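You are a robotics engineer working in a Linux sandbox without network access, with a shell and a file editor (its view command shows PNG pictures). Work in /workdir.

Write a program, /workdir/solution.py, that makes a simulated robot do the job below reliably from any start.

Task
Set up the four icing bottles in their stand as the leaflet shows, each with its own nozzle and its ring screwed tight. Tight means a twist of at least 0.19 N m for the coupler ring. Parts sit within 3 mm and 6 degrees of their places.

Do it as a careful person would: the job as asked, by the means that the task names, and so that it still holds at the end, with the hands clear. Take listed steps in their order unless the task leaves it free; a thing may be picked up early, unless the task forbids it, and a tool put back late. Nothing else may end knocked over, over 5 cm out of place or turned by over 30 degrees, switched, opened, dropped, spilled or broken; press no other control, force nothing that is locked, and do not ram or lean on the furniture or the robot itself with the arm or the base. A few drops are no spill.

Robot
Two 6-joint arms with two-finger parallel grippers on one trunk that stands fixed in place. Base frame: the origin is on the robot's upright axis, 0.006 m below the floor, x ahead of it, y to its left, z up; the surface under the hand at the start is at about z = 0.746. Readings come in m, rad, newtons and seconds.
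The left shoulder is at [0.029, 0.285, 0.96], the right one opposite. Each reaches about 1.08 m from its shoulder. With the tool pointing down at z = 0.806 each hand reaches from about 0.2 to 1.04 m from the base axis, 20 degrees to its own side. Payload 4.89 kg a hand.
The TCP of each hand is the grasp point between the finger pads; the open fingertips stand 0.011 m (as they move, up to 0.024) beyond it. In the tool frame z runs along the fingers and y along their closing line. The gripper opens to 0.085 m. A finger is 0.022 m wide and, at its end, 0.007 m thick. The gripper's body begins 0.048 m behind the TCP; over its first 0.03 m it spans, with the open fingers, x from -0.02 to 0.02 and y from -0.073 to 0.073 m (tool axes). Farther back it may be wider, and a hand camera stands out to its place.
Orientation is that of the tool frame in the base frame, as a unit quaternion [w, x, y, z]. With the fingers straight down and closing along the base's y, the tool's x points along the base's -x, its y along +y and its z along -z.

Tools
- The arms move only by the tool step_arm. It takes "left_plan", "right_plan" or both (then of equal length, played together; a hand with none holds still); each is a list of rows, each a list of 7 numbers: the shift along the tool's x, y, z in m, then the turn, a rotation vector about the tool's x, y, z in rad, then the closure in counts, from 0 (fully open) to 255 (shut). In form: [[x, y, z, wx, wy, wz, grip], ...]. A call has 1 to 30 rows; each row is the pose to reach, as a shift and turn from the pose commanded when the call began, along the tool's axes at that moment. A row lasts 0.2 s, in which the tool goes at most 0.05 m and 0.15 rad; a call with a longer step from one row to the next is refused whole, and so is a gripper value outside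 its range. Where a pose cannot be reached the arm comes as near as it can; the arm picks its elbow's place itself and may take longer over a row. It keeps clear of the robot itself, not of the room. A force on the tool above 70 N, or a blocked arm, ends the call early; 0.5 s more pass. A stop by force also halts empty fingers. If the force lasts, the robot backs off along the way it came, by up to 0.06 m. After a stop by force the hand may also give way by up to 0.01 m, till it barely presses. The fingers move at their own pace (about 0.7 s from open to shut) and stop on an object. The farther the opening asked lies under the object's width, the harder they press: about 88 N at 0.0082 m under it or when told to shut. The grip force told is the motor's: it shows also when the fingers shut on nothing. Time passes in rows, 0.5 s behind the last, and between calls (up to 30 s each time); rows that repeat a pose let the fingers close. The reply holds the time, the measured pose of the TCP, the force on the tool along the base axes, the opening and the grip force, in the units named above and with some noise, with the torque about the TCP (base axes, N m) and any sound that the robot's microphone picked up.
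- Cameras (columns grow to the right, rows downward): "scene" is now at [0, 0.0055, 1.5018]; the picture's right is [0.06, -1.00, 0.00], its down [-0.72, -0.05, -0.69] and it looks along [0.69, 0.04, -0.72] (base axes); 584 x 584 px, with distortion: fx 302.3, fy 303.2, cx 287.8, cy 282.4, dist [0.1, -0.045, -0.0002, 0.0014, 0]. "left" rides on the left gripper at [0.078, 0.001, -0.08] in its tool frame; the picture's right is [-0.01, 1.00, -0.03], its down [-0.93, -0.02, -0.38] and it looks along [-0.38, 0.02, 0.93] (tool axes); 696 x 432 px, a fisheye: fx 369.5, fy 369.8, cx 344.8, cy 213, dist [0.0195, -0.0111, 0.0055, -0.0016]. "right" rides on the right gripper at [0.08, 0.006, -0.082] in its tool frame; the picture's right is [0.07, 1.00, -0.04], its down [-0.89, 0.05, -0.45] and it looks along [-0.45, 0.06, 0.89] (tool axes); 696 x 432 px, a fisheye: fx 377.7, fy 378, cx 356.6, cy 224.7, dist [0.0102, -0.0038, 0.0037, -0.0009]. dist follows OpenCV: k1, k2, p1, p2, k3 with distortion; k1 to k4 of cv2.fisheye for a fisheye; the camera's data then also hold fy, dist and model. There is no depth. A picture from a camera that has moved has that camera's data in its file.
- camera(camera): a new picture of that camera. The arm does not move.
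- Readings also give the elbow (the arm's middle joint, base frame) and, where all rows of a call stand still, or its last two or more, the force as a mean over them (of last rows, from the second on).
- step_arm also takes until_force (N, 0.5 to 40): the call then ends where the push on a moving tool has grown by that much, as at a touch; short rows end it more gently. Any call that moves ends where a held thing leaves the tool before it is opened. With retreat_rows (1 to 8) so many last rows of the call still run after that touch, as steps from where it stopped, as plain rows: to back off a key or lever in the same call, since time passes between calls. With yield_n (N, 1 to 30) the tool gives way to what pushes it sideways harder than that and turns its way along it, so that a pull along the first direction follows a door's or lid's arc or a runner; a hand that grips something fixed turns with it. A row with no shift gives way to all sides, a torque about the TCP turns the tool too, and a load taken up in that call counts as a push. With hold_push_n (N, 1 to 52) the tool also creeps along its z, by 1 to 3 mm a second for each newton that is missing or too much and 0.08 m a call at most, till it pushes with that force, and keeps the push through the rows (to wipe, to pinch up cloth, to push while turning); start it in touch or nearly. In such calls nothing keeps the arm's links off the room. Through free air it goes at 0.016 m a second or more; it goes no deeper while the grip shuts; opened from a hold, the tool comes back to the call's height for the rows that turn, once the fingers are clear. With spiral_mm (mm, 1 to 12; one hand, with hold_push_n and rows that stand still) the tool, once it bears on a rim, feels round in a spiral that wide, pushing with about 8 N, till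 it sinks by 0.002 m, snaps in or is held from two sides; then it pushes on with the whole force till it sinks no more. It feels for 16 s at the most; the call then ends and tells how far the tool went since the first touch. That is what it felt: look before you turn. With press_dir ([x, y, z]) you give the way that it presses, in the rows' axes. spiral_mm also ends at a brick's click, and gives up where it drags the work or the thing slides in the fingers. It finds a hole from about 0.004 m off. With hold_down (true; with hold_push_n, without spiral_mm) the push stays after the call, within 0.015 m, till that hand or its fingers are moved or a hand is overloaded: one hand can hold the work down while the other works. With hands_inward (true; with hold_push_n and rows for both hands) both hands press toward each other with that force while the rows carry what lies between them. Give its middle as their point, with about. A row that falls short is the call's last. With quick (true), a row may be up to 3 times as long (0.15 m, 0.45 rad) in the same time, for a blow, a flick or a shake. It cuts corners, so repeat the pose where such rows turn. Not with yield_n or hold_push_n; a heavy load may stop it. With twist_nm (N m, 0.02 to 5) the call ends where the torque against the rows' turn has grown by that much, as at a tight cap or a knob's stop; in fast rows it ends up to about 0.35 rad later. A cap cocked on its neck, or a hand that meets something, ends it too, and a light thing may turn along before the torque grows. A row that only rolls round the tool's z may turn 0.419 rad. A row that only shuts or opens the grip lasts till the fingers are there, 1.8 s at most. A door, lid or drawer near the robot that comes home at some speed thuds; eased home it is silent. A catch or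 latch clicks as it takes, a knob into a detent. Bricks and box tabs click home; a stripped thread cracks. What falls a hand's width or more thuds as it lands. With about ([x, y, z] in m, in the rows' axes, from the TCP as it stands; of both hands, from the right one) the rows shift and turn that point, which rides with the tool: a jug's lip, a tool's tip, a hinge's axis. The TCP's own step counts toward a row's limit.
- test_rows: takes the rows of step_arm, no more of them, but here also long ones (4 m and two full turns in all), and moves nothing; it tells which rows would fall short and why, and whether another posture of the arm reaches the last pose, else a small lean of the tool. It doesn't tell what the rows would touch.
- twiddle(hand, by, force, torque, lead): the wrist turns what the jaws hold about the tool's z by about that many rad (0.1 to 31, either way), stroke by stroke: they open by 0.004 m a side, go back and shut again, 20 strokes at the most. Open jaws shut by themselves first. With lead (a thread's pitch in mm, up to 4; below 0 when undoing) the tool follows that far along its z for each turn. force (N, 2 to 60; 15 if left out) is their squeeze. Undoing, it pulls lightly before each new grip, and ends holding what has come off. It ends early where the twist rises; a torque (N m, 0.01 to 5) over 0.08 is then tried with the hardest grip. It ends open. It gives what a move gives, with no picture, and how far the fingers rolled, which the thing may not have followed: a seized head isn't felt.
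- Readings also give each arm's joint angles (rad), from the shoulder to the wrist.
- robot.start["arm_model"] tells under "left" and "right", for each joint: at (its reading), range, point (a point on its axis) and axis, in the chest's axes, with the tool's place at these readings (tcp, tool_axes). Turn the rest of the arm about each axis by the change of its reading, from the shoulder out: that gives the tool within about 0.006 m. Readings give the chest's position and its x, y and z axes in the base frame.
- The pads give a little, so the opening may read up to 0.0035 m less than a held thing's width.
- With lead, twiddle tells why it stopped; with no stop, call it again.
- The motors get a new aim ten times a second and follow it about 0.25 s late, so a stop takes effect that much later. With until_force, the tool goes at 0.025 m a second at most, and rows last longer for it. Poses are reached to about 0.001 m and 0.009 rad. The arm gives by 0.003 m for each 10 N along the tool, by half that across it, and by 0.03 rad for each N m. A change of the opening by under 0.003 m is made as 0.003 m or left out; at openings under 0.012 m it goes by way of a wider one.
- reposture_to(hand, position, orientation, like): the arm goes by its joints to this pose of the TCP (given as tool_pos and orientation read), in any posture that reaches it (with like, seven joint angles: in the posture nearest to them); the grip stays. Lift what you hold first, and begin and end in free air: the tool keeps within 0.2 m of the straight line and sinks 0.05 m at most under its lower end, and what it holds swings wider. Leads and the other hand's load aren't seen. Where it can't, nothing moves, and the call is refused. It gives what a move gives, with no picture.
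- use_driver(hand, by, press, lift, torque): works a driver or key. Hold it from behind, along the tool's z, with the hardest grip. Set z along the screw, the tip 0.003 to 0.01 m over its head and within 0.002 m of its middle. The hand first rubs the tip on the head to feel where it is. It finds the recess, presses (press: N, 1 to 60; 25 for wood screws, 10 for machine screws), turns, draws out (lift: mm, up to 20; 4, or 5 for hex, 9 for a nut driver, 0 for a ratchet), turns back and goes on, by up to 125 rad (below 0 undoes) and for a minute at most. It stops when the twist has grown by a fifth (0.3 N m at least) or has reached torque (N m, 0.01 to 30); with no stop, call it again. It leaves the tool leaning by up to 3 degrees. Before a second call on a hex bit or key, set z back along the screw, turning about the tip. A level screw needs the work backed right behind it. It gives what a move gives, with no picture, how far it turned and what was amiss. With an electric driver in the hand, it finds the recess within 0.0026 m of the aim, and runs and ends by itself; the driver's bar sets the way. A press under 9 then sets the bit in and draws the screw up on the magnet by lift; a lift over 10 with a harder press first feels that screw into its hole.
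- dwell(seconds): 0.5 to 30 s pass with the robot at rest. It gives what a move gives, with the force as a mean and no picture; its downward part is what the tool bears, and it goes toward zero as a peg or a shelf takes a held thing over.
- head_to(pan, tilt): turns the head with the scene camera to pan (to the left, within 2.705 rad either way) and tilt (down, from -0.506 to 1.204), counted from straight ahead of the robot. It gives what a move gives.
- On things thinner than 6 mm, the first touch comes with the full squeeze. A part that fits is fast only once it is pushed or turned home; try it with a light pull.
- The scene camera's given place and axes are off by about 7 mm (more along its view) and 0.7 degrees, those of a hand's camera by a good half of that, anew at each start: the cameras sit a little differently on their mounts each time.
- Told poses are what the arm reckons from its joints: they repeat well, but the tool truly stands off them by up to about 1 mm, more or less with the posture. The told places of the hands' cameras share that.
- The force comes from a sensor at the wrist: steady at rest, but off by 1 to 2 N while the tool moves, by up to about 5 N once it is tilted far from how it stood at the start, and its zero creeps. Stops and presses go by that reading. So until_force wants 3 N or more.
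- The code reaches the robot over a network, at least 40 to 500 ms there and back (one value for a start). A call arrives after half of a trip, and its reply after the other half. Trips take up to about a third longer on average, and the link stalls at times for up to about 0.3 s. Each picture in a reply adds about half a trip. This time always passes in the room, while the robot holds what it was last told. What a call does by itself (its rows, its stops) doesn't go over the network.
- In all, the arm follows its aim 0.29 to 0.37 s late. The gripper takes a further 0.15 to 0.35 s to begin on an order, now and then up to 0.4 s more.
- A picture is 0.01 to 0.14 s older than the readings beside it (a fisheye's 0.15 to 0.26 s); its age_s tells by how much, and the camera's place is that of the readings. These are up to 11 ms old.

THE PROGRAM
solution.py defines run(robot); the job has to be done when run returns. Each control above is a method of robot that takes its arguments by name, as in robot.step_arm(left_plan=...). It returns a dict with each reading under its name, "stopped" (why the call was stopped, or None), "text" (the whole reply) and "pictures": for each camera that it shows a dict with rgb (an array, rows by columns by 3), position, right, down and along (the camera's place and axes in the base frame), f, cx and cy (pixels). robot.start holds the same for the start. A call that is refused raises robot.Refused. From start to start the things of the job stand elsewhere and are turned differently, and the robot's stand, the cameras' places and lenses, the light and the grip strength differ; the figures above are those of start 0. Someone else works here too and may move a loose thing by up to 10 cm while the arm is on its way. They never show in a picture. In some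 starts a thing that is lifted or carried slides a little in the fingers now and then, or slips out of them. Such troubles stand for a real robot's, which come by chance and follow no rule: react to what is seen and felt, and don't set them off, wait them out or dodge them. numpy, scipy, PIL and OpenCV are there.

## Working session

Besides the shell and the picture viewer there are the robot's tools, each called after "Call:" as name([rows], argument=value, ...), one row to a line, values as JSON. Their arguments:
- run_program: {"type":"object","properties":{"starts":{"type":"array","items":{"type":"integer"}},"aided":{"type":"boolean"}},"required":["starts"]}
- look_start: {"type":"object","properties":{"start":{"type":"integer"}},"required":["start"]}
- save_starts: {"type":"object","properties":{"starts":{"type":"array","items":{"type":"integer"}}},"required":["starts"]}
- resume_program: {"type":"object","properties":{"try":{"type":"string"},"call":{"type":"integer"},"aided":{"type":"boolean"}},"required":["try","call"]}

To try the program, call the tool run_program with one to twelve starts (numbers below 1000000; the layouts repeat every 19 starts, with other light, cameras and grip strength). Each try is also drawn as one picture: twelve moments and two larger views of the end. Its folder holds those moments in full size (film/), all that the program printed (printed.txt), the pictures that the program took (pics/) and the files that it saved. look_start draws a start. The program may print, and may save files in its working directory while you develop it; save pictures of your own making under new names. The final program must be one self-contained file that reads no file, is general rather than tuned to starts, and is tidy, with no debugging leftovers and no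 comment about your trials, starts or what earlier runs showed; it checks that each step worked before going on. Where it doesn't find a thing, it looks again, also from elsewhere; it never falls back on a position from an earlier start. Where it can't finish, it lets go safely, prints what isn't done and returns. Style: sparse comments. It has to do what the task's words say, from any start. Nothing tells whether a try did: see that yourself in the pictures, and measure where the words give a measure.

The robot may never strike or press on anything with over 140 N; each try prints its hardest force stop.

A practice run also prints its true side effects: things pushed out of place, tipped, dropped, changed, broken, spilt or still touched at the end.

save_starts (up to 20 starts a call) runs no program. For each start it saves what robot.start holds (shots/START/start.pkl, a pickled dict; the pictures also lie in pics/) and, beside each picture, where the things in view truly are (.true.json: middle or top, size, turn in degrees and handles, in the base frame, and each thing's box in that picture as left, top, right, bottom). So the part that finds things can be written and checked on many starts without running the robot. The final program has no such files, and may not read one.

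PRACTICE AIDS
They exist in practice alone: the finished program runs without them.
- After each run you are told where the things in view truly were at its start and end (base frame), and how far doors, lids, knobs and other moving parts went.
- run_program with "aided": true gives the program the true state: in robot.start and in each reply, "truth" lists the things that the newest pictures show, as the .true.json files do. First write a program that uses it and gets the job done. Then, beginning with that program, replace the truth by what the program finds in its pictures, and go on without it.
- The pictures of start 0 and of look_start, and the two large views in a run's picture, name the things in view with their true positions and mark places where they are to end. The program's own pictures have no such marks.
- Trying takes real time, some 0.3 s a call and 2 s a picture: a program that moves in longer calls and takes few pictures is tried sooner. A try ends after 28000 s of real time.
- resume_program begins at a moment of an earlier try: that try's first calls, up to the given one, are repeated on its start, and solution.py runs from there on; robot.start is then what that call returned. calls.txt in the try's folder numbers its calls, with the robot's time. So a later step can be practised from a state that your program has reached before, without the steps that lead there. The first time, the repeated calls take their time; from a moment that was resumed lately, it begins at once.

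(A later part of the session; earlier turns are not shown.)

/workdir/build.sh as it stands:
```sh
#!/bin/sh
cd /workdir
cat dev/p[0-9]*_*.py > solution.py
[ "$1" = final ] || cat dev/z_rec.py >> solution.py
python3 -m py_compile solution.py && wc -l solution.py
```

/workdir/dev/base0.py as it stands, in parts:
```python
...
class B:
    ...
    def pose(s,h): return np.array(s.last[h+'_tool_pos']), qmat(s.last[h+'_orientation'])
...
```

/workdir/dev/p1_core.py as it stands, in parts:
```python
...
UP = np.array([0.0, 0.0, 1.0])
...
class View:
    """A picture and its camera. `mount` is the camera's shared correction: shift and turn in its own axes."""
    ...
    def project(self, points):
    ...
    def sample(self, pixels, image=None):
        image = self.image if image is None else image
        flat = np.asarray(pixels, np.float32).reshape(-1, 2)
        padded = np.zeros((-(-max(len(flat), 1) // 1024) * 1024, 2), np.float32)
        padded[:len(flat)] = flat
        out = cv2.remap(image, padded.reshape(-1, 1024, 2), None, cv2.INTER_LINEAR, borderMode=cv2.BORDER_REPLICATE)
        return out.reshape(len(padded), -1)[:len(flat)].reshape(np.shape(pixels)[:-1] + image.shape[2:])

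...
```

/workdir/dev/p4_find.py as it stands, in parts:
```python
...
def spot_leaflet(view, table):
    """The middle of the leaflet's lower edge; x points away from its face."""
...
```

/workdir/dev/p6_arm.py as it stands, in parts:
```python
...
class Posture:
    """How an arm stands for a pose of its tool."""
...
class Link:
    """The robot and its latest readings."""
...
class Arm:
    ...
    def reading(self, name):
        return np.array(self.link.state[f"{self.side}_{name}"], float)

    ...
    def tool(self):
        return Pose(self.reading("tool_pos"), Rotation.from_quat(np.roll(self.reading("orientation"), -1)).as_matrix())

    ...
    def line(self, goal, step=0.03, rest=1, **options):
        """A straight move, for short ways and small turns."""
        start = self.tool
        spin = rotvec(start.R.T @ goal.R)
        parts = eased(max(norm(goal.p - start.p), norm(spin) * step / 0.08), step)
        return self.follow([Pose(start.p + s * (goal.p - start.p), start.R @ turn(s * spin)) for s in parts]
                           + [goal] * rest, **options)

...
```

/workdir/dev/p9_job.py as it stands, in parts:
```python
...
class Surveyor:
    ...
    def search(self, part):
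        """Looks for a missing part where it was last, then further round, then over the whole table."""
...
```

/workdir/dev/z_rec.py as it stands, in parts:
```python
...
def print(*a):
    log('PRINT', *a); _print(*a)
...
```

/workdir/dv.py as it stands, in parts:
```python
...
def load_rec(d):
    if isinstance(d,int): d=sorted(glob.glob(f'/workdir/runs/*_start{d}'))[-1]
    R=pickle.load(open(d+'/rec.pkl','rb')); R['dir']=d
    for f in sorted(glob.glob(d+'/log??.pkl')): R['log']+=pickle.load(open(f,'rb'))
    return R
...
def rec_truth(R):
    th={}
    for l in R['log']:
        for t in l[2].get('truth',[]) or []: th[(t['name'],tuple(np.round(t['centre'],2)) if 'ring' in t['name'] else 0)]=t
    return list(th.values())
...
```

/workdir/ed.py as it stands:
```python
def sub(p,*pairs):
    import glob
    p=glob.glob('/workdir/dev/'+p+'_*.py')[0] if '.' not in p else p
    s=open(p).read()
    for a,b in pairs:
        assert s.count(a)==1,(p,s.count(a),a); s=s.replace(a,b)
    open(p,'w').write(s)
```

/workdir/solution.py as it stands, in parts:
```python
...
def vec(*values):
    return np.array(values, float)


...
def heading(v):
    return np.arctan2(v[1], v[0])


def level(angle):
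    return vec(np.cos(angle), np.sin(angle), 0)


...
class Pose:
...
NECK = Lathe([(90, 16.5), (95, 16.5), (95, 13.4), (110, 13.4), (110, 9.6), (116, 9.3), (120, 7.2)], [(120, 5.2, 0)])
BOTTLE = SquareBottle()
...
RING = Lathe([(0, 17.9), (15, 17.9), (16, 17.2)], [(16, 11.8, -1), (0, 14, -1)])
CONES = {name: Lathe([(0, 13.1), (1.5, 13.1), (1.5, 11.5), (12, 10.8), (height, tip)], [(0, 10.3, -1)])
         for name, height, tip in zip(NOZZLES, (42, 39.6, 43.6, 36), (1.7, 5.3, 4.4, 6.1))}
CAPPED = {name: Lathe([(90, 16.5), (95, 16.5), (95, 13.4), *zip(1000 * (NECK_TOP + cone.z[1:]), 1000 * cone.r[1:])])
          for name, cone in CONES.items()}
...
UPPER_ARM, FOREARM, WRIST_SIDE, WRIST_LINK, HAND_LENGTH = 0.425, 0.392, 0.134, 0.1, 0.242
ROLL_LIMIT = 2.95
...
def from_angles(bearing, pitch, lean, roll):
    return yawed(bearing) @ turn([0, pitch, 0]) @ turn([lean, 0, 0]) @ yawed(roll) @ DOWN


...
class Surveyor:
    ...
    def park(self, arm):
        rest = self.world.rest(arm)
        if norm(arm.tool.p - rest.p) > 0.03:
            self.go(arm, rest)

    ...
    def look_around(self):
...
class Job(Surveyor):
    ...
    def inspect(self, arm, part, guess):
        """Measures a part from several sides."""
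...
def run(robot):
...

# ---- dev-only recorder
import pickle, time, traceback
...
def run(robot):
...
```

```bash
cd /workdir && head -70 runs/011_start3/log.txt | cut -c1-200; du -sh runs/011*
```

```text
[12] calibrate right [0.5009 0.0849 0.7883] 87.045 [0.9952 1.     0.9898 1.     1.    ]
[30] survey 9 views; pan 0.54 
   the white ring [ 0.6466 -0.2802  0.7701] 0 
   the white ring [ 0.58   -0.205   0.7702] 0 
   the white ring [ 0.4854 -0.2347  0.756 ] 0 
   the white ring [ 0.5558 -0.3148  0.7599] 0 
   the black nozzle [ 0.782  -0.3443  0.7604] 103 
   the gold nozzle [ 0.7996 -0.2976  0.7614] 102 
   the red nozzle [ 0.8116 -0.1332  0.7586] 100 
   the silver nozzle [ 0.6989 -0.1272  0.77  ] 0
[43] calibrate left [0.5007 0.0845 0.7883] 87.158 [0.9955 0.9957 1.     1.     1.    ]
[55] survey 6 views; pan 0.00 
   the blue bottle [0.7719 0.4821 0.8131] 0 
   the yellow bottle [0.833  0.4225 0.8133] 0 
   the pink bottle [0.6673 0.3926 0.8132] 0 
   the green bottle [0.6547 0.508  0.8131] 0
[55] PLAN the blue bottle True left cost 1.3 beta -15 open 0.055 tilt 0
[57] confirm [-0.0907  0.1058 -0.0553] 0.424 0.724
[59] descended [ 0.0247 -0.2806  0.1755] None [ 0.8 -0.5 -0.1]
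[61] gripped 0.041 40.3 [ 0.8 -0.3  0.1]
[65] in hand [1.  0.8 2.9] 6.369 0.592
[65] stand [-0.1351 -0.1584  0.1542] [1.]
[68] lowered [ 0.9 -0.6 14.6] [ 2.4 -2.3 -3.1]
[69] feel stopped in row 3 (left hand): it sank and bears again, or is held from two sides; the commanded pose is now the measured one [ 0.4752 -0.0214  0.841 ] , tilt: [0.098, 0.836]
stopped in row 3 (left hand): it sank and bears again, or is held from two sides; the commanded pose is now the measured one
[72] stand [-1.185  -0.0314  0.1515] [1.]
[72] seated? 0.806
[72] sits [ 0.2279 -0.5599 -0.1192] 0.195
[72] PLAN the green bottle True left cost 1.4 beta -15 open 0.055 tilt 0
[74] confirm [-0.6723  0.0352 -0.0571] 0.508 0.706
[76] descended [ 0.0416 -0.0759 -0.1224] None [-0.2  0.   0.1]
[78] gripped 0.041 33.2 [-0.1 -1.  -0.2]
[82] in hand [-0.4349  1.2953  1.0957] 0.902 0.760
[82] stand [ 0.3344 -0.152  -0.1879] [0.9773]
[85] lowered [-0.1 -0.8 10.4] [ 0.8 -2.4 -2.3]
[86] feel stopped in row 3 (left hand): it sank and bears again, or is held from two sides; the commanded pose is now the measured one [0.482  0.0512 0.8404] , tilt: [0.098, 0.836]
stopped in row 3 (left hand): it sank and bears again, or is held from two sides; the commanded pose is now the measured one
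[89] stand [-0.1166 -0.0268 -0.0296] [1.]
[89] seated? 0.861
[89] sits [-0.4159 -1.2697 -0.1285] 0.278
[89] PLAN the pink bottle True left cost 0.7 beta -0 open 0.055 tilt 0
[91] confirm [-0.009   0.3988 -0.0435] 0.235 0.870
[93] descended [-0.1414  0.241  -0.4949] None [ 0.  -0.7  0.3]
[95] gripped 0.041 39.0 [-0.3 -0.7  0.7]
[98] in hand [-2.5  0.9  2.6] 0.295 0.802
[98] stand [-0.0584  0.0071 -0.104 ] [0.9519]
[101] lowered [-0.3 -0.7 23.8] [ 0.  -1.3 -2.4]
[102] feel stopped in row 3 (left hand): it sank and bears again, or is held from two sides; the commanded pose is now the measured one [0.4856 0.1204 0.8445] , tilt: [0.098, 0.836]
stopped in row 3 (left hand): it sank and bears again, or is held from two sides; the commanded pose is now the measured one
[105] stand [-0.2256  0.183  -0.0941] [0.9919]
[105] seated? 0.928
[105] sits [-0.3419  0.1505 -0.018 ] 0.423
[105] PLAN the yellow bottle True left cost 1.0 beta 15 open 0.055 tilt 0
[107] confirm [0.0058 0.328  0.0003] 0.294 0.972
[109] descended [-0.214   0.2524  0.2972] None [-0.4  0.1 -0.6]
[111] gripped 0.041 32.9 [ 0.2 -0.1 -0.2]
[114] in hand [-1.8  0.9  1.6] 0.355 0.813
[114] stand [0.102  0.0188 0.0146] [0.8462]
[117] lowered [ 0.0956 -0.1167 -1.0238] [ 0.2  0.3 -1.4]
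[120] stand [ 0.186   0.0624 -0.0112] [0.9118]
[120] seated? 0.907
[120] sits [0.2 2.8 0. ] 1.208
[127] inspect [-0.1  1.2 -4.9] 0.231 0.832
[127] stand [-0.127   0.1733 -0.0596] [0.9775 1.     0.9899]
[127] sits [-0.1924  0.773   0.1298] 0.000
[127] PRINT Trying again: neither hand can get at the silver nozzle.
[139] survey 5 views; pan 0.57 
   the white ring [ 0.5799 -0.2052  0.7695] 0 
   the red nozzle [ 0.8115 -0.1333  0.7578] 99 
   the silver nozzle [ 0.6989 -0.1271  0.7691] 0 
60M	runs/011_start0
71M	runs/011_start13
65M	runs/011_start2
72M	runs/011_start3
```

View /workdir/runs/011_start13/film.png

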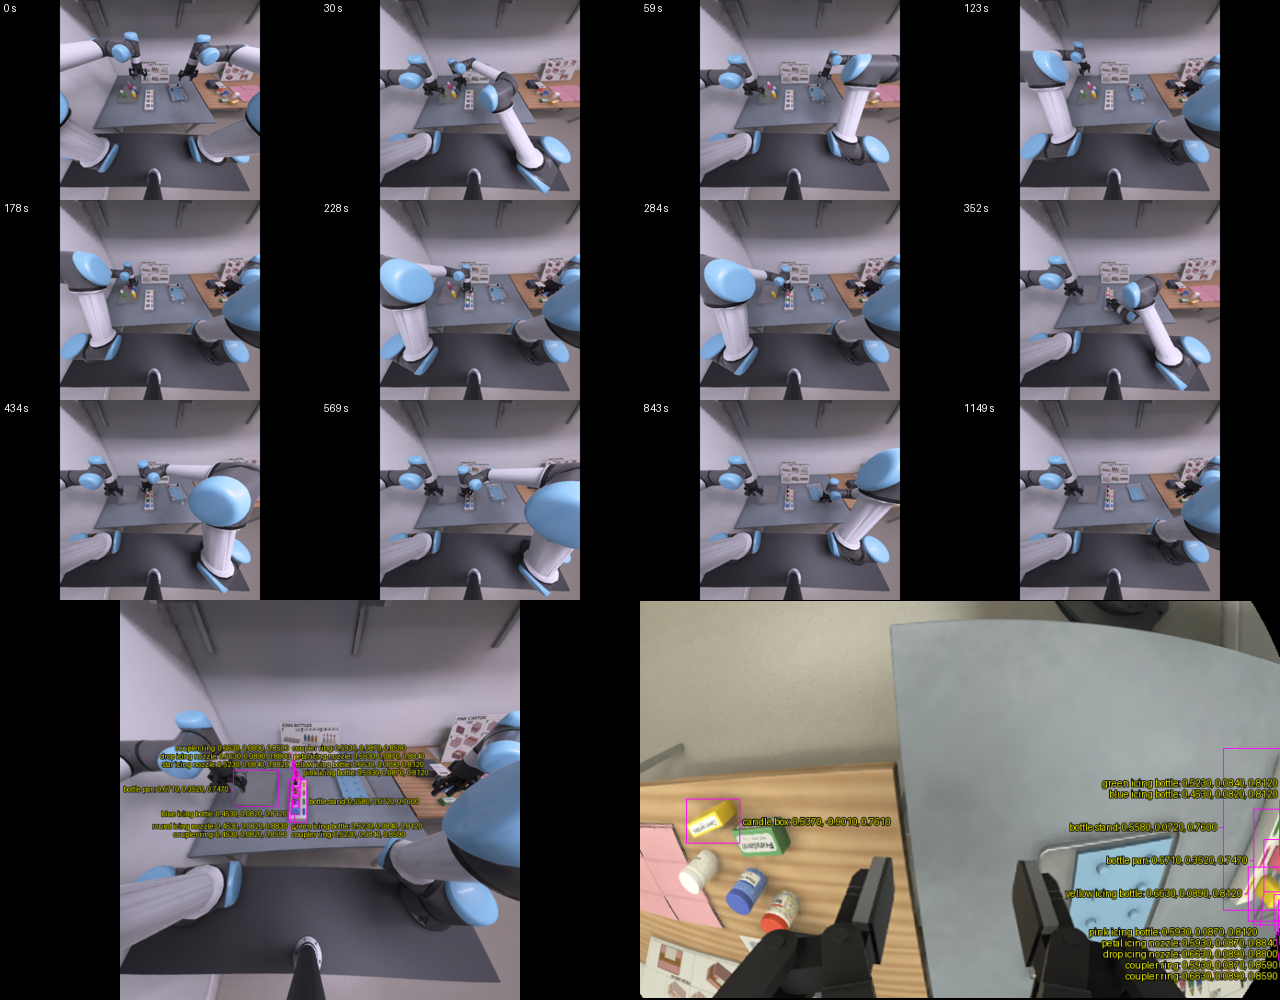

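```bash
cd /workdir && cat > sh.py <<'E'
from dv import *
import sys,re
R=load_rec(sys.argv[1])
for a in sys.argv[2:]:
  lo,hi=(list(map(int,a.split('-')))*2)[:2] if '-' not in a else map(int,a.split('-'))
  for i in range(lo,hi+1):
    n,kw,q,_=R['log'][i-1]
    side=kw.get('hand') or kw.get('camera') or ('left' if 'left_plan' in kw else 'right')
    k={a:(len(b),np.round(b[-1],3).tolist()) if 'plan' in a else b for a,b in kw.items()}
    if n=='camera' or 'refused' in q: print(i,n,k,q.get('refused','')); continue
    extra=[l for l in q['text'].split('\n') if not re.match(r'(left_|right_|chest|head|t:)',l)]
    print(i,n,k,'t',q['t'],*[q[f'{side}_{x}'] for x in ('tool_pos','force','torque','grip_width','finger_force')],extra)
E
python3 sh.py runs/011_start13 91-92 244-248 270-274 145-146; grep -h twist runs/011_start[02]/log.txt | grep -v twiddle
```

```text
91 step_arm {'left_plan': (2, [0.0, 0.0, 0.0, 0.0, 0.0, 0.0, 142.326])} t 240.4 [0.7693, 0.3578, 0.8262] [0.9, 0.0, 0.8] [-0.01, 0.11, 0.03] 0.042 13.5 ["left joints allow a turn about the tool's z of: [4.014, -1.92]"]
92 step_arm {'left_plan': (6, [0.0, -0.001, -0.031, -0.004, -0.008, 0.006, 142.326])} t 242.1 [0.7697, 0.3573, 0.857] [0.5, -0.3, 0.2] [0.02, 0.08, 0.0] 0.0372 0.1 ["left joints allow a turn about the tool's z of: [4.014, -1.92]", 'stopped in row 6 (left hand): the held thing left the tool; the commanded pose is now the measured one']
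244 twiddle {'hand': 'right', 'by': 22.0, 'force': 15, 'torque': 0.26, 'lead': 3.0} t 655.7 [0.4535, 0.0822, 0.8777] [0.0, 0.3, -0.7] [-0.05, -0.01, 0.0] 0.0535 0.0 ['fingers rolled: 17.977', 'strokes: 7']
245 twiddle {'hand': 'right', 'by': 4.023, 'force': 15, 'torque': 0.26, 'lead': 3.0} t 680.6 [0.4528, 0.0817, 0.8772] [-0.1, -0.5, 0.0] [0.07, -0.03, 0.0] 0.0529 0.0 ['fingers rolled: 0.681', 'strokes: 2', 'stopped: the twist at the wrist rose to the torque asked for']
246 step_arm {'right_plan': (2, [0.0, 0.0, 0.0, 0.0, 0.0, 0.0, 172.199])} t 682.8 [0.4528, 0.0817, 0.8772] [-0.1, -0.2, 0.1] [0.02, -0.04, 0.0] 0.0361 33.4 ["right joints allow a turn about the tool's z of: [3.491, -2.443]"]
247 step_arm {'right_plan': (30, [0.0, 0.0, 0.0, 0.0, 0.0, 0.36, 172.199]), 'twist_nm': 0.24000000000000002} t 684.5 [0.4529, 0.0818, 0.8772] [0.1, 0.0, 0.5] [-0.01, -0.03, 0.14] 0.0361 33.8 ["right joints allow a turn about the tool's z of: [3.491, -2.443]", 'stopped in row 6 (right hand): the torque grew by the amount asked; the commanded pose is now the measured one']
248 step_arm {'right_plan': (2, [0.0, 0.0, 0.0, 0.0, 0.0, 0.0, 105.455])} t 686.0 [0.4529, 0.0818, 0.8772] [0.0, -0.2, 0.2] [0.02, -0.01, -0.01] 0.0501 0.0 ["right joints allow a turn about the tool's z of: [3.491, -2.443]"]
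270 twiddle {'hand': 'right', 'by': 22.0, 'force': 15, 'torque': 0.26, 'lead': 3.0} t 799.5 [0.5236, 0.0842, 0.8774] [0.5, 0.4, 0.0] [-0.06, 0.06, 0.0] 0.054 0.2 ['fingers rolled: 18.326', 'strokes: 7']
271 twiddle {'hand': 'right', 'by': 4.0, 'force': 15, 'torque': 0.26, 'lead': 3.0} t 823.3 [0.5233, 0.0845, 0.8777] [0.1, -0.5, -0.3] [0.08, 0.01, -0.01] 0.0535 0.1 ['fingers rolled: 0.489', 'strokes: 2', 'stopped: the twist at the wrist rose to the torque asked for']
272 step_arm {'right_plan': (2, [0.0, 0.0, 0.0, 0.0, 0.0, 0.0, 172.199])} t 825.4 [0.5233, 0.0845, 0.8778] [0.5, -0.7, -0.6] [0.1, 0.06, -0.02] 0.0356 34.1 ["right joints allow a turn about the tool's z of: [3.84, -2.094]"]
273 step_arm {'right_plan': (30, [0.0, 0.0, 0.0, -0.0, 0.0, 0.36, 172.199]), 'twist_nm': 0.24000000000000002} t 827.6 [0.5232, 0.0845, 0.8778] [-0.1, -0.3, -0.4] [0.05, 0.0, 0.08] 0.0356 33.9 ["right joints allow a turn about the tool's z of: [3.84, -2.269]", 'stopped in row 9 (right hand): the torque grew by the amount asked; the commanded pose is now the measured one']
274 step_arm {'right_plan': (2, [0.0, 0.0, 0.0, 0.0, 0.0, 0.0, 105.455])} t 829.1 [0.5232, 0.0845, 0.8778] [0.5, -0.2, -0.3] [0.03, 0.06, 0.0] 0.0496 0.1 ["right joints allow a turn about the tool's z of: [3.84, -2.269]"]
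145 step_arm {'right_plan': (10, [0.024, 0.001, 0.003, -0.003, -0.002, -0.002, 199.054]), 'until_force': 4} t 353.1 [0.4404, 0.068, 0.8913] [-0.7, -3.3, -2.1] [0.38, -0.36, 0.28] 0.0221 20.1 ["right joints allow a turn about the tool's z of: [2.967, -2.967]", "stopped in row 5 (right hand): the force on the tool changed by as much as was asked; the commanded pose now lies on the row's line, as far along as the tool got"]
146 step_arm {'right_plan': (3, [0.0, 0.0, 0.0, 0.0, 0.0, 0.0, 199.054]), 'hold_push_n': 6, 'spiral_mm': 4, 'press_dir': [0.9924334352204102, 0.029392655734296558, 0.11921387689988755]} t 370.5 [0.4402, 0.068, 0.8911] [0.2, -2.6, 3.0] [0.46, -0.4, 0.29] 0.0221 19.7 ["right joints allow a turn about the tool's z of: [2.967, -2.967]", 'the right tool went since the first touch: [-0.0001, 0.0, 0.0]']
[200] twist 0.030 [-0.0005  0.0003  0.1101] 0.035 [ 0.6  0.5 -0.2]
[226] twist 0.090 [0.0001 0.0001 0.0349] 0.036 [ 0.2  0.4 -0.2]
[251] twist 0.090 [0.    0.    0.052] 0.036 [ 0.1  0.4 -0.2]
[277] twist 0.090 [0.0001 0.0001 0.0367] 0.036 [ 0.9  0.6 -0.2]
[197] twist 0.040 [ 0.0017 -0.0023  0.0447] 0.036 [ 0.8 -0.2 -0.1]
[223] twist 0.100 [-0.0007 -0.0019  0.0368] 0.036 [ 1.  -0.4 -0.2]
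[250] twist 0.110 [ 0.0001 -0.0001  0.0583] 0.036 [ 0.3 -0.6 -0.3]
[276] twist 0.090 [-0.0001 -0.0001  0.0072] 0.035 [ 0.3 -1.5 -0.4]
```

```bash
cd /workdir
cat > tr.py <<'E'
from dv import *
import sys,re
R=load_rec(sys.argv[1])
for a in sys.argv[3:]:
  lo,hi=(list(map(int,a.split('-')))*2)[:2] if '-' not in a else map(int,a.split('-'))
  for i in range(lo,hi+1):
    n,kw,q,_=R['log'][i-1]
    print(i,n,list(q.get('pictures',{})),[(t['name'].split()[0],t['centre'],t.get('tilt'),t['yaw']) for t in q.get('truth',[]) if re.search(sys.argv[2],t['name'])])
E
python3 tr.py runs/011_start13 'round|blue' 142-149; python3 tr.py runs/011_start13 'drop|yellow' 218-224; python3 sh.py runs/011_start13 143-147 219-222; ls runs/011_start13 runs/011_start13/pics | head -30; grep -A8 'PLAN.*nozzle' runs/011_start2/log.txt | cut -c1-150
```

```text
142 camera ['right'] [('blue', [0.453, 0.081, 0.812], 0, -88.0), ('round', [0.456, 0.082, 0.927], 17, 1.0)]
143 step_arm [] [('blue', [0.453, 0.081, 0.812], 0, -88.0), ('round', [0.453, 0.081, 0.901], 13, 2.0)]
144 step_arm [] [('blue', [0.453, 0.081, 0.812], 0, -88.0), ('round', [0.453, 0.081, 0.901], 13, 1.0)]
145 step_arm [] [('blue', [0.453, 0.081, 0.812], 0, -88.0), ('round', [0.452, 0.081, 0.895], 12, 1.0)]
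146 step_arm [] [('blue', [0.453, 0.081, 0.813], 0, -88.0), ('round', [0.452, 0.081, 0.895], 11, 2.0)]
147 step_arm [] [('blue', [0.453, 0.081, 0.812], 0, -88.0), ('round', [0.453, 0.081, 0.883], 0, 1.0)]
148 step_arm [] [('blue', [0.453, 0.081, 0.812], 0, -88.0), ('round', [0.453, 0.081, 0.883], 0, 1.0)]
149 camera ['right'] [('blue', [0.453, 0.081, 0.812], 0, -88.0), ('round', [0.453, 0.081, 0.883], 0, 1.0)]
218 camera ['right'] [('yellow', [0.662, 0.09, 0.812], 0, -87.0), ('drop', [0.665, 0.092, 0.923], 13, 138.0)]
219 step_arm [] [('yellow', [0.662, 0.09, 0.812], 0, -87.0), ('drop', [0.665, 0.095, 0.901], 13, 138.0)]
220 step_arm [] [('yellow', [0.662, 0.09, 0.812], 0, -87.0), ('drop', [0.665, 0.094, 0.9], 13, 139.0)]
221 step_arm [] [('yellow', [0.662, 0.09, 0.812], 0, -87.0), ('drop', [0.664, 0.094, 0.883], 12, 139.0)]
222 step_arm [] [('yellow', [0.662, 0.09, 0.812], 0, -87.0), ('drop', [0.663, 0.09, 0.88], 0, 136.0)]
223 step_arm [] [('yellow', [0.662, 0.09, 0.812], 0, -87.0), ('drop', [0.663, 0.09, 0.88], 0, 136.0)]
224 camera ['right'] [('yellow', [0.662, 0.09, 0.812], 0, -87.0), ('drop', [0.663, 0.09, 0.88], 0, 136.0)]
143 step_arm {'right_plan': (4, [0.028, 0.001, 0.003, -0.0, -0.088, -0.031, 199.054]), 'until_force': 5} t 350.3 [0.4405, 0.0677, 0.8968] [-1.0, -4.1, -3.0] [0.39, -0.36, 0.32] 0.0221 19.6 ["right joints allow a turn about the tool's z of: [2.967, -2.967]"]
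144 step_arm {'right_plan': (3, [0.0, 0.0, 0.0, 0.005, -0.001, 0.0, 199.054]), 'until_force': 5} t 351.6 [0.4403, 0.0678, 0.8969] [-0.8, -4.2, -2.8] [0.39, -0.35, 0.34] 0.0221 19.6 ["right joints allow a turn about the tool's z of: [2.967, -2.967]"]
145 step_arm {'right_plan': (10, [0.024, 0.001, 0.003, -0.003, -0.002, -0.002, 199.054]), 'until_force': 4} t 353.1 [0.4404, 0.068, 0.8913] [-0.7, -3.3, -2.1] [0.38, -0.36, 0.28] 0.0221 20.1 ["right joints allow a turn about the tool's z of: [2.967, -2.967]", "stopped in row 5 (right hand): the force on the tool changed by as much as was asked; the commanded pose now lies on the row's line, as far along as the tool got"]
146 step_arm {'right_plan': (3, [0.0, 0.0, 0.0, 0.0, 0.0, 0.0, 199.054]), 'hold_push_n': 6, 'spiral_mm': 4, 'press_dir': [0.9924334352204102, 0.029392655734296558, 0.11921387689988755]} t 370.5 [0.4402, 0.068, 0.8911] [0.2, -2.6, 3.0] [0.46, -0.4, 0.29] 0.0221 19.7 ["right joints allow a turn about the tool's z of: [2.967, -2.967]", 'the right tool went since the first touch: [-0.0001, 0.0, 0.0]']
147 step_arm {'right_plan': (2, [0.0, 0.0, 0.0, 0.0, 0.0, 0.0, 154.419])} t 372.4 [0.4404, 0.0679, 0.8911] [-0.9, -4.0, -2.5] [0.35, -0.31, 0.3] 0.0333 0.0 ["right joints allow a turn about the tool's z of: [2.967, -2.967]"]
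219 step_arm {'right_plan': (3, [0.022, 0.002, 0.006, 0.0, 0.003, -0.034, 199.054]), 'until_force': 5} t 538.3 [0.6557, 0.0781, 0.9023] [-2.1, -4.1, -3.0] [0.49, -0.31, 0.02] 0.0221 16.2 ["right joints allow a turn about the tool's z of: [3.142, -2.793]"]
220 step_arm {'right_plan': (3, [0.001, -0.0, -0.001, -0.007, -0.003, -0.001, 199.054]), 'until_force': 5} t 539.6 [0.6557, 0.0769, 0.9013] [-2.1, -4.3, -2.8] [0.47, -0.3, 0.04] 0.0221 16.8 ["right joints allow a turn about the tool's z of: [3.316, -2.793]"]
221 step_arm {'right_plan': (9, [0.023, 0.001, 0.005, 0.003, -0.001, 0.001, 199.054]), 'until_force': 4} t 541.8 [0.6551, 0.0769, 0.8836] [-2.3, -4.2, -1.9] [0.45, -0.27, 0.06] 0.0221 17.0 ["right joints allow a turn about the tool's z of: [3.142, -2.793]", 'the right forearm leant on something, up to 11 N', "stopped in row 8 (right hand): the force on the tool changed by as much as was asked; the commanded pose now lies on the row's line, as far along as the tool got"]
222 step_arm {'right_plan': (2, [0.0, 0.0, 0.0, 0.0, 0.0, 0.0, 154.419])} t 543.3 [0.656, 0.0768, 0.8837] [-1.9, -3.9, -2.6] [0.44, -0.28, 0.05] 0.0333 0.1 ["right joints allow a turn about the tool's z of: [3.142, -2.793]"]
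runs/011_start13:
calls.txt
film
film.png
log.txt
log00.pkl
log01.pkl
log02.pkl
pics
printed.txt
rec.pkl
solution.py

runs/011_start13/pics:
000_left.json
000_left.png
000_right.json
000_right.png
000_scene.json
000_scene.png
004_right.json
004_right.png
006_right.json
006_right.png
009_right.json
009_right.png
013_right.json
013_right.png
016_right.json
016_right.png
[110] PLAN the silver nozzle True right cost 9.1 beta -90 open 0.036 tilt 107
[114] confirm [-0.5013 -0.676  -0.0028] 0.620 0.906
[116] descended [0.8589 0.8687 0.1633] None [0.9 0.1 0.5]
[118] gripped 0.022 22.8 [0.9 0.1 0.8]
[122] in hand [ 0.0798  0.5301 -0.1106] 0.306 0.853
[122] neck [-1.2915  0.5217  0.0244] 0.553
[125] lowered [0.4482 0.5593 0.2479] [2.4 2.1 1.6]
[128] neck [ 0.644   0.202  -0.0363] 0.636
[128] seated? 0.891
--
[128] PLAN the gold nozzle True right cost 5.2 beta -75 open 0.036 tilt 86
[130] confirm [ 0.1455 -0.0351  0.002 ] 0.680 0.787
[132] descended [0.2172 0.8716 0.134 ] None [ 0.7 -0.4  0.3]
[134] gripped 0.022 24.3 [ 0.7 -0.4  0. ]
[138] in hand [ 0.5672  0.3659 -0.3634] 0.347 0.812
[138] neck [-1.5  0.8 -0. ] 0.566
[141] lowered [-0.0484  0.0192  0.2513] [2.4 1.6 1.6]
[144] neck [-1.3 -0.3  0.1] 0.587
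[144] seated? 0.900
--
[144] PLAN the black nozzle True right cost 5.1 beta -75 open 0.036 tilt 87
[146] confirm [-0.5337  0.1452 -0.0099] 1.540 0.820
[148] descended [-0.0858  0.3454  0.5103] None [1.  0.2 0. ]
[150] gripped 0.022 23.4 [ 0.4 -0.1 -0.2]
[154] in hand [-0.694   0.4456 -0.0622] 2.439 0.731
[154] neck [-2.1  1.3 -0. ] 0.592
[157] lowered [-0.0731  0.0445  0.3982] [2.5 1.5 2.3]
[160] neck [-0.9861 -0.3926  0.0066] 0.623
[160] seated? 0.948
--
[160] PLAN the red nozzle True right cost 3.6 beta -15 open 0.036 tilt 0
[162] confirm [1.2933 0.1212 0.0056] 0.054 0.605
[164] descended [ 0.3239 -0.3865 -0.1584] None [1.5 0.1 0.5]
[166] gripped 0.022 23.4 [ 1.1 -0.3 -0.1]
[169] in hand [0.2291 0.6606 0.0456] 2.205 0.727
[169] neck [-0.8  1.8 -0. ] 0.796
[172] lowered [-0.0818  0.4159  0.0926] [1.5 0.3 0.4]
[175] neck [-0.908  -0.3109 -0.0062] 0.778
[175] seated? 0.816
```

```bash
cd /workdir && cat > t8.py <<'E'
from dv import *
import re
for d in sorted(glob.glob('runs/011_*')):
    R=load_rec(d)
    class Rb: start=R['start']
    link=Link(Rb); arms={s:Arm(link,s) for s in ('left','right')}
    table=[t for t in rec_truth(R) if t['name']=='bottle stand'][0]['centre'][2]-.02
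    for i,(n,kw,q,_) in enumerate(R['log']):
        if n=='camera': continue
        link.state.update(q)
        ex=[l for l in q['text'].split('\n') if 'leant' in l or 'sound' in l or 'heard' in l or 'thud' in l]
        for s,a in arms.items():
            P=Posture(a,a.tool); low=(P.balls[:,2]-P.balls[:,3]-table)
            if ex or low.min()<.06:
                print(d[-3:],i+1,s,ex,'tilt %.1f'%(180-np.degrees(a.tool.tilt)),np.degrees(P.angles).round(),'wrist',P.forearm[0]-table*UP,(low[:7]*1e3).round(), a.reading('joint angles') if ex else '')
print(R['start']['arm_model']['right'])
E
python3 t8.py; ls runs/011_start13/film; grep -n "^22[0-3]" runs/011_start13/calls.txt | cut -c1-200
```

```text
t13 143 right [] tilt 83.2 [ 34. -83.  14.   3.] wrist [ 0.3439 -0.2279  0.0863] [99. 59. 29. 39. 39. 39. 95.] 
t13 144 right [] tilt 83.2 [ 34. -83.  13.   3.] wrist [ 0.3429 -0.2261  0.0865] [99. 59. 30. 39. 39. 39. 95.] 
t13 145 right [] tilt 83.2 [ 34. -83.  13.   3.] wrist [ 0.3431 -0.2258  0.0809] [93. 54. 24. 34. 34. 34. 90.] 
t13 146 right [] tilt 83.8 [ 34. -84.  14.   4.] wrist [ 0.3449 -0.2283  0.0779] [91. 51. 21. 31. 31. 31. 87.] 
t13 147 right [] tilt 83.9 [ 34. -84.  14.   4.] wrist [ 0.345  -0.228   0.0774] [90. 50. 21. 30. 30. 30. 86.] 
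t13 148 right [] tilt 83.6 [ 32. -83.  16.   4.] wrist [ 0.2976 -0.2737  0.0838] [96. 57. 27. 37. 37. 37. 92.] 
t13 221 left ['the right forearm leant on something, up to 11 N'] tilt 0.1 [ 7.  0. -0. -7.] wrist [0.3058 0.448  0.5107] [464. 464. 464. 464. 464. 464. 480.] [-0.113 -0.304  0.     2.171  1.868  1.569 -0.119]
t13 221 right ['the right forearm leant on something, up to 11 N'] tilt 78.5 [ 17. -74.  45.  13.] wrist [ 0.5577 -0.2699  0.0958] [106.  68.  39.  49.  49.  49. 100.] [ 0.293  0.993  0.     1.719  3.997  0.794 -0.23 ]
t13 222 right [] tilt 78.4 [ 17. -74.  44.  13.] wrist [ 0.5581 -0.2698  0.0964] [107.  69.  40.  49.  49.  49. 100.] 
t13 223 right [] tilt 78.4 [ 12. -72.  49.  15.] wrist [ 0.5173 -0.3219  0.1094] [119.  81.  53.  62.  62.  62. 115.] 
rt2 123 right [] tilt 78.0 [ 42. -77. -22.  -5.] wrist [ 0.3878 -0.1211  0.114 ] [125.  87.  57.  67.  67.  67. 121.] 
rt2 124 right [] tilt 78.0 [ 42. -77. -22.  -5.] wrist [ 0.3878 -0.1213  0.114 ] [125.  87.  57.  67.  67.  67. 121.] 
rt2 125 right [] tilt 78.0 [ 42. -77. -21.  -5.] wrist [ 0.389  -0.1229  0.0956] [107.  68.  39.  49.  49.  49. 103.] 
rt2 126 right [] tilt 78.0 [ 42. -77. -21.  -5.] wrist [ 0.389  -0.123   0.0956] [107.  68.  39.  49.  49.  49. 103.] 
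rt2 127 right [] tilt 78.0 [ 45. -77. -24.  -5.] wrist [ 0.34   -0.1393  0.1086] [120.  81.  52.  62.  62.  62. 117.] 
rt2 141 right [] tilt 75.1 [ 25. -75.  10.   3.] wrist [ 0.4022 -0.263   0.1086] [120.  81.  52.  62.  62.  62. 117.] 
rt2 142 right [] tilt 75.1 [ 25. -75.  10.   3.] wrist [ 0.4022 -0.263   0.1087] [120.  81.  52.  62.  62.  62. 117.] 
rt2 155 right [] tilt 77.2 [ 14. -76.  20.   5.] wrist [ 0.4011 -0.3334  0.1153] [127.  88.  59.  68.  68.  68. 124.] 
rt2 156 right [] tilt 77.6 [ 15. -77.  19.   5.] wrist [ 0.4008 -0.3313  0.1137] [125.  86.  57.  67.  67.  67. 123.] 
rt2 157 right [] tilt 77.6 [ 15. -77.  19.   5.] wrist [ 0.4005 -0.3316  0.0959] [107.  68.  39.  49.  49.  49. 105.] 
rt2 158 right [] tilt 77.6 [ 15. -77.  19.   5.] wrist [ 0.4005 -0.3316  0.096 ] [107.  68.  39.  49.  49.  49. 105.] 
rt2 159 right [] tilt 77.6 [ 11. -76.  23.   6.] wrist [ 0.3427 -0.3653  0.1088] [120.  81.  52.  62.  62.  62. 118.] 
{'at': [0.1103, -0.04695, 0.0, 1.79088, 1.74393, 1.57062, 0.11048], 'range': [[-2.96706, 2.96706], [-1.65806, 1.95477], [0.0, 0.0], [0.03491, 2.86234], [-1.15192, 4.76475], [-2.96706, 2.96706], [-3.05433, 3.05433]], 'point': [[0.06, -0.42, 0.0], [0.0448, -0.2828, 0.0], [0.0448, -0.2828, 0.0], [0.0394, -0.4152, 0.4245], [0.4232, -0.3728, 0.357], [0.4093, -0.2465, 0.357], [0.5086, -0.2355, 0.2569]], 'axis': [[0.0, 0.0, 1.0], [-0.11, 0.9939, 0.0], [0.0, 0.0, 0.0], [-0.11, 0.9939, 0.0], [0.11, -0.9939, 0.0], [-0.9939, -0.11, 0.0001], [-0.0001, 0.0001, -1.0]], 'slides': [False, False, False, False, False, False, False], 'tcp': [0.5086, -0.2355, 0.1149], 'tool_axes': [[-1.0, 0.0002, 0.0001], [0.0002, 1.0, 0.0001], [-0.0001, 0.0001, -1.0]]}
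00_0s.png
01_30s.png
02_59s.png
03_123s.png
04_178s.png
05_228s.png
06_284s.png
07_352s.png
08_434s.png
09_569s.png
10_843s.png
11_1149s.png
220:220 539.6 s step_arm
221:221 541.8 s step_arm
222:222 543.3 s step_arm
223:223 545.8 s step_arm
```

```bash
cd /workdir && cat > t8.py <<'E'
from dv import *
R=load_rec('runs/011_start13')
v=View(R['start']['pictures']['scene'],np.zeros(6))
xs=np.arange(1.2,0.15,-.002); ys=np.arange(.75,-.75,-.002)
P=np.stack(list(np.meshgrid(xs,ys,indexing='ij'))+[np.full((len(xs),len(ys)),.74)],-1)
im=v.sample(v.project(P)).clip(0,255).astype(np.uint8).copy()
for x in np.arange(.2,1.2,.1): cv2.line(im,(0,int((1.2-x)/.002)),(750,int((1.2-x)/.002)),(255,255,0),1); cv2.putText(im,'%.1f'%x,(0,int((1.2-x)/.002)),0,.4,(255,255,0))
for y in np.arange(-.6,.7,.2): cv2.line(im,(int((.75-y)/.002),0),(int((.75-y)/.002),600),(255,255,0),1)
cv2.imwrite('v/a.png',im[...,::-1]); l=spot_leaflet(v,.74); print(l.p,np.degrees(l.yaw))
E
python3 t8.py
```

```text
[ 0.889  -0.0013  0.74  ] 2.0
```

View /workdir/v/a.png

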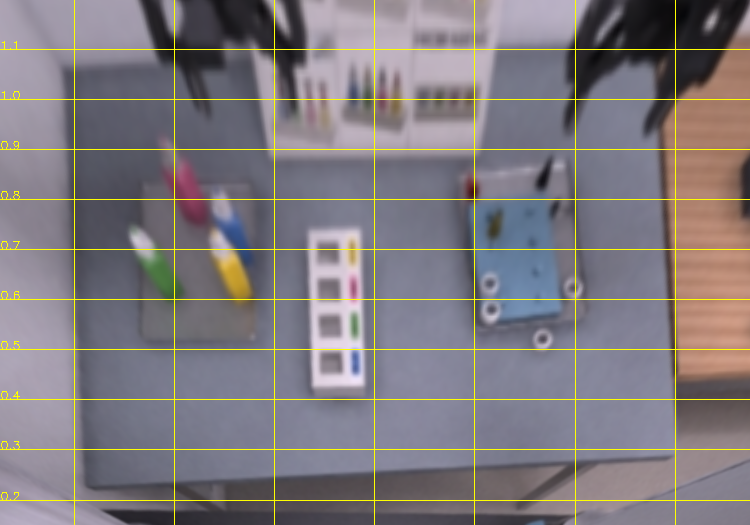

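```bash
cd /workdir && ./build.sh && cat >> solution.py <<'E'
def _run(robot):
    job=Job(robot); job.look_around(); w=job.world; a=job.right; w.table=.74
    job.park(job.left)
    def at(wrist,pitch,lean):
        b=heading(wrist-a.base); R=from_angles(b,np.radians(pitch),np.radians(lean),0)
        out=level(b); link=np.cos(np.radians(pitch))*out-np.sin(np.radians(pitch))*UP
        return Pose(wrist+.134*level(b+np.pi/2)+.1*link+.242*R[:,2],R)
    for xy,pitch,lean in (((.40,-.29),-85,-10),((.40,-.29),-72,-10),((.285,-.25),-85,-25)):
        a.line(at(vec(*xy,.74+.3),pitch,lean)); a.line(at(vec(*xy,.74+.095),pitch,lean),.015)
        for z in np.arange(.09,.035,-.002):
            a.line(at(vec(*xy,.74+z),pitch,lean))
            ex=[l for l in a.link.state['text'].split('\n') if 'leant' in l or 'stopped' in l]
            if ex: break
        print(xy,pitch,Posture(a,a.tool).forearm[0]-.74*UP,ex,a.reading('force'))
        a.line(at(vec(*xy,.74+.3),pitch,lean))
E
```

```text
1749 solution.py
```

Call:
run_program(starts=[13], aided=true)

```text
start 13: the program ran to its end; ended at 97 s after 62 calls; force stops 0; side effects: none; picture: runs/012_start13/film.png
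truly, at the start (base frame, m): bottle stand middle [0.558, 0.072, 0.76], turned 2.0 degrees; blue icing bottle middle [0.685, 0.267, 0.804], turned -66.0 degrees; green icing bottle middle [0.616, 0.405, 0.804], turned -57.0 degrees; pink icing bottle middle [0.769, 0.358, 0.804], turned -113.0 degrees; yellow icing bottle middle [0.615, 0.269, 0.804], turned -56.0 degrees; round icing nozzle middle [0.783, -0.376, 0.752], turned 173.0 degrees; star icing nozzle middle [0.733, -0.236, 0.774], turned -116.0 degrees; petal icing nozzle middle [0.843, -0.335, 0.766], turned -74.0 degrees; drop icing nozzle middle [0.826, -0.191, 0.754], turned 94.0 degrees; coupler ring middle [0.619, -0.224, 0.762], turned 88.0 degrees; coupler ring middle [0.522, -0.334, 0.748], turned -43.0 degrees; coupler ring middle [0.567, -0.228, 0.762], turned 91.0 degrees; coupler ring middle [0.621, -0.392, 0.752], turned 172.0 degrees; nozzle pan middle [0.713, -0.295, 0.752], turned -82.0 degrees; bottle pan middle [0.671, 0.352, 0.747], turned -89.0 degrees
truly, at the end (base frame, m): bottle stand middle [0.558, 0.072, 0.76], turned 2.0 degrees; blue icing bottle middle [0.685, 0.267, 0.804], turned -66.0 degrees; green icing bottle middle [0.616, 0.405, 0.804], turned -57.0 degrees; pink icing bottle middle [0.769, 0.358, 0.804], turned -113.0 degrees; yellow icing bottle middle [0.615, 0.269, 0.804], turned -56.0 degrees; round icing nozzle middle [0.783, -0.376, 0.752], turned 173.0 degrees; star icing nozzle middle [0.733, -0.236, 0.774], turned -116.0 degrees; petal icing nozzle middle [0.843, -0.335, 0.766], turned -74.0 degrees; drop icing nozzle middle [0.826, -0.191, 0.754], turned 94.0 degrees; coupler ring middle [0.619, -0.224, 0.762], turned 88.0 degrees; coupler ring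 middle [0.522, -0.334, 0.748], turned -43.0 degrees; coupler ring middle [0.567, -0.228, 0.762], turned 91.0 degrees; coupler ring middle [0.621, -0.392, 0.752], turned 172.0 degrees; bottle pan middle [0.671, 0.352, 0.747], turned -89.0 degrees
(0.4, -0.29) -85 [ 0.3996 -0.2915  0.069 ] ['the right forearm leant on something, up to 22 N'] [ 0.9 -1.6 -1.1]
(0.4, -0.29) -72 [ 0.4002 -0.2909  0.0694] ['the right forearm leant on something, up to 31 N'] [ 0.9 -1.1 -1.1]
(0.285, -0.25) -85 [ 0.2869 -0.243   0.0694] [] [ 0.8 -1.6 -1.2]
```

```bash
cd /workdir && python3 sh.py runs/012_start13 14-17 43-48 60-62 | cut -c1-330
```

```text
14 step_arm {'right_plan': (3, [0.003, -0.0, 0.001, -0.005, 0.001, -0.008, 0.0])} t 28.4 [0.5977, -0.1166, 0.8885] [0.6, -1.9, -1.1] [0.12, -0.22, 0.31] 0.0851 0.0 ["right joints allow a turn about the tool's z of: [2.967, -2.967]"]
15 step_arm {'right_plan': (3, [0.002, 0.001, -0.0, 0.003, 0.001, 0.001, 0.0])} t 29.8 [0.597, -0.117, 0.8877] [0.9, -1.6, -1.1] [0.11, -0.21, 0.28] 0.0851 0.1 ["right joints allow a turn about the tool's z of: [2.967, -2.967]", 'the right forearm leant on something, up to 22 N']
16 step_arm {'right_plan': (11, [-0.23, -0.002, -0.02, 0.002, -0.001, -0.001, 0.0])} t 32.7 [0.5973, -0.115, 1.118] [0.7, -1.6, -1.6] [0.13, -0.29, 0.26] 0.0851 0.1 ["right joints allow a turn about the tool's z of: [2.967, -2.967]", 'the right forearm leant on something, up to 8 N']
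17 step_arm {'right_plan': (6, [0.055, 0.002, 0.016, 0.002, 0.219, -0.04, 0.0])} t 34.6 [0.6075, -0.1119, 1.0624] [1.0, -1.9, -0.4] [0.15, -0.07, 0.3] 0.0851 0.0 ["right joints allow a turn about the tool's z of: [2.967, -2.967]"]
43 step_arm {'right_plan': (3, [0.006, -0.002, -0.001, -0.003, -0.012, 0.0, 0.0])} t 77.5 [0.4489, -0.0849, 0.8968] [1.2, -1.6, -1.2] [0.12, -0.22, 0.29] 0.0851 0.1 ['right hand out of reach, approached as far as the arm can: row 2 (row 2: joint 4 at its end (1 is at the shoulder); short by 0.005 m and 0.017 rad)', "right joints
44 step_arm {'right_plan': (3, [0.007, -0.002, -0.002, -0.008, -0.017, -0.003, 0.0])} t 78.6 [0.4488, -0.0849, 0.8947] [1.1, -1.3, -0.8] [0.11, -0.16, 0.25] 0.0851 0.1 ['right hand out of reach, approached as far as the arm can: row 2 (row 2: joint 4 at its end (1 is at the shoulder); short by 0.006 m and 0.017 rad)', "right joi
45 step_arm {'right_plan': (3, [0.006, -0.002, -0.002, -0.011, -0.016, -0.003, 0.0])} t 79.7 [0.4488, -0.0842, 0.8929] [0.9, -1.5, -1.5] [0.14, -0.26, 0.25] 0.0851 0.0 ['right hand out of reach, approached as far as the arm can: row 2 (row 2: joint 4 at its end (1 is at the shoulder); short by 0.006 m and 0.017 rad)', "right joi
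46 step_arm {'right_plan': (3, [0.007, -0.003, -0.002, -0.011, -0.018, 0.005, 0.0])} t 80.6 [0.4489, -0.084, 0.892] [1.2, -1.7, -1.5] [0.14, -0.26, 0.3] 0.0851 0.0 ['right hand out of reach, approached as far as the arm can: row 1 (row 1: joint 4 at its end (1 is at the shoulder); short by 0.003 m and 0.017 rad)', "right joints 
47 step_arm {'right_plan': (3, [0.008, -0.003, -0.002, -0.011, -0.018, 0.005, 0.0])} t 81.5 [0.4487, -0.0841, 0.8908] [1.2, -1.6, -1.3] [0.13, -0.23, 0.27] 0.0851 0.0 ['right hand out of reach, approached as far as the arm can: row 1 (row 1: joint 4 at its end (1 is at the shoulder); short by 0.003 m and 0.017 rad)', "right join
48 step_arm {'right_plan': (3, [0.009, -0.003, -0.001, -0.011, -0.018, 0.005, 0.0])} t 82.5 [0.4488, -0.083, 0.89] [0.9, -2.2, -0.3] [0.11, -0.1, 0.36] 0.0851 0.0 ['right hand out of reach, approached as far as the arm can: row 1 (row 1: joint 4 at its end (1 is at the shoulder); short by 0.004 m and 0.017 rad)', "right joints a
60 step_arm {'right_plan': (3, [0.026, -0.003, -0.001, -0.011, -0.023, -0.001, 0.0])} t 93.4 [0.4494, -0.083, 0.8842] [1.1, -1.4, -1.2] [0.14, -0.23, 0.26] 0.0851 0.0 ['right hand out of reach, approached as far as the arm can: row 1 (row 1: joint 4 at its end (1 is at the shoulder); short by 0.013 m and 0.017 rad)', "right join
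61 step_arm {'right_plan': (3, [0.028, -0.003, -0.0, -0.011, -0.023, -0.001, 0.0])} t 94.3 [0.4494, -0.083, 0.8842] [0.8, -1.6, -1.2] [0.14, -0.23, 0.28] 0.0851 0.0 ['right hand out of reach, approached as far as the arm can: row 1 (row 1: joint 4 at its end (1 is at the shoulder); short by 0.014 m and 0.017 rad)', "right joints
62 step_arm {'right_plan': (11, [-0.234, -0.013, -0.027, -0.011, -0.023, -0.001, 0.0])} t 97.2 [0.4477, -0.0868, 1.1209] [0.6, -1.9, -1.2] [0.13, -0.23, 0.29] 0.0851 0.1 ["right joints allow a turn about the tool's z of: [2.967, -2.967]", 'hardest press of base, trunk or arm so far: 31 N']
```

```bash
cd /workdir && python3 - <<'E'
from ed import sub
sub('p6',("""        joints = [centre - k * link for k in (0.04, 0.08, 0.11)] + [wrist - 0.065 * side, wrist + 0.012 * side]
        self.balls = np.c_[np.vstack([arm.base + np.array(joints), self.forearm]), np.r_[[0.047] * 12, 0.07]]
        self.possible = (0.24 < self.span < UPPER_ARM + FOREARM - 0.008 and abs(self.roll) < ROLL_LIMIT
""","""        joints = [centre - k * link for k in (0.04, 0.08, 0.11)] + [wrist - 0.065 * side, wrist - 0.02 * side]
        self.balls = np.c_[np.vstack([arm.base + np.array(joints), self.forearm]), ARM_RADII]
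        bend = np.pi - np.arctan2((wrist - elbow) @ out, (elbow - wrist)[2]) - self.pitch
        self.possible = (0.24 < self.span < UPPER_ARM + FOREARM - 0.008 and abs(self.roll) < ROLL_LIMIT and bend < BEND_LIMIT
"""),("ROLL_LIMIT = 2.95\n","ARM_RADII = (0.05, 0.055, 0.055, 0.06, 0.07, 0.07, 0.065, 0.06, 0.06, 0.06, 0.06, 0.07, 0.08)\nROLL_LIMIT, BEND_LIMIT = 2.95, 4.65\n"))
E
cat > rp.py <<'E'
# replay a recorded run with its own solution.py; dump the single-picture fits as cases
import sys,pickle,glob,cv2,numpy as np,inspect
d=sys.argv[1]
src=open(d+'/solution.py').read().split('# ---- dev-only recorder')[0]
exec(src)
R=pickle.load(open(d+'/rec.pkl','rb'))
for f in sorted(glob.glob(d+'/log??.pkl')): R['log']+=pickle.load(open(f,'rb'))
class Rp:
    class Refused(Exception): pass
    start=R['start']; i=0
    def __getattr__(s,name):
        def f(**kw):
            n,k,q,_=R['log'][Rp.i]; Rp.i+=1; assert n==name,(Rp.i,n,name)
            if 'refused' in q: raise s.Refused(q['refused'])
            q=dict(q); q['pictures']={c:dict(v,rgb=cv2.imdecode(v['rgb'],-1)) for c,v in q.get('pictures',{}).items()}
            return q
        return f
def log(*a): pass
cases=[]
SH={id(BOTTLE):'BOTTLE',id(NECK):'NECK',id(RING):'RING',**{id(v):f'CONES["{k}"]' for k,v in CONES.items()},**{id(v):f'CAPPED["{k}"]' for k,v in CAPPED.items()}}
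def hook(fn):
    def g(shape,views,guess,*a,**k):
        r=fn(shape,views,guess,*a,**k); fr=inspect.currentframe().f_back
        if 'self' in fr.f_locals and len(views)==1:
            job=fr.f_locals['self']
            cases.append(dict(dir=d,call=Rp.i,where=fr.f_code.co_name,outer=fr.f_back.f_code.co_name,shape=SH[id(shape)],guess=(guess.p,guess.R),fit=(r[0].p,r[0].R),support=r[1],truth=R['log'][Rp.i-1][2].get('truth'),
               stand=(job.world.stand.p,job.world.stand.R),parts=[p.pose and (p.pose.p,p.pose.R) for p in job.world.parts],k=job.world.parts.index(fr.f_locals.get('part') or fr.f_locals.get('ring'))))
        return r
    return g
fit_part=hook(fit_part); locate=hook(locate)
try: run(Rp())
finally: pickle.dump(cases,open(d+'/cases.pkl','wb')); print(d,len(cases),Rp.i,len(R['log']))
E
export OMP_NUM_THREADS=1; ( (python3 rp.py runs/011_start0; python3 rp.py runs/011_start2) & python3 rp.py runs/011_start13; wait) 2>&1 | cut -c1-200
```

```text
Not done: the ring of the blue bottle is not tight; the ring of the green bottle is not tight; the ring of the pink bottle is not tight; the ring of the yellow bottle is not tight.
runs/011_start0 64 281 281
Trying again: the pink bottle slipped out of the fingers.
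Not done: the ring of the blue bottle is not tight; the ring of the green bottle is not tight; the ring of the pink bottle is not tight; the ring of the yellow bottle is not tight.
runs/011_start13 67 331 331
Not done: the ring of the blue bottle is not tight; the ring of the green bottle is not tight; the ring of the pink bottle is not tight; the ring of the yellow bottle is not tight.
runs/011_start2 64 280 280
```

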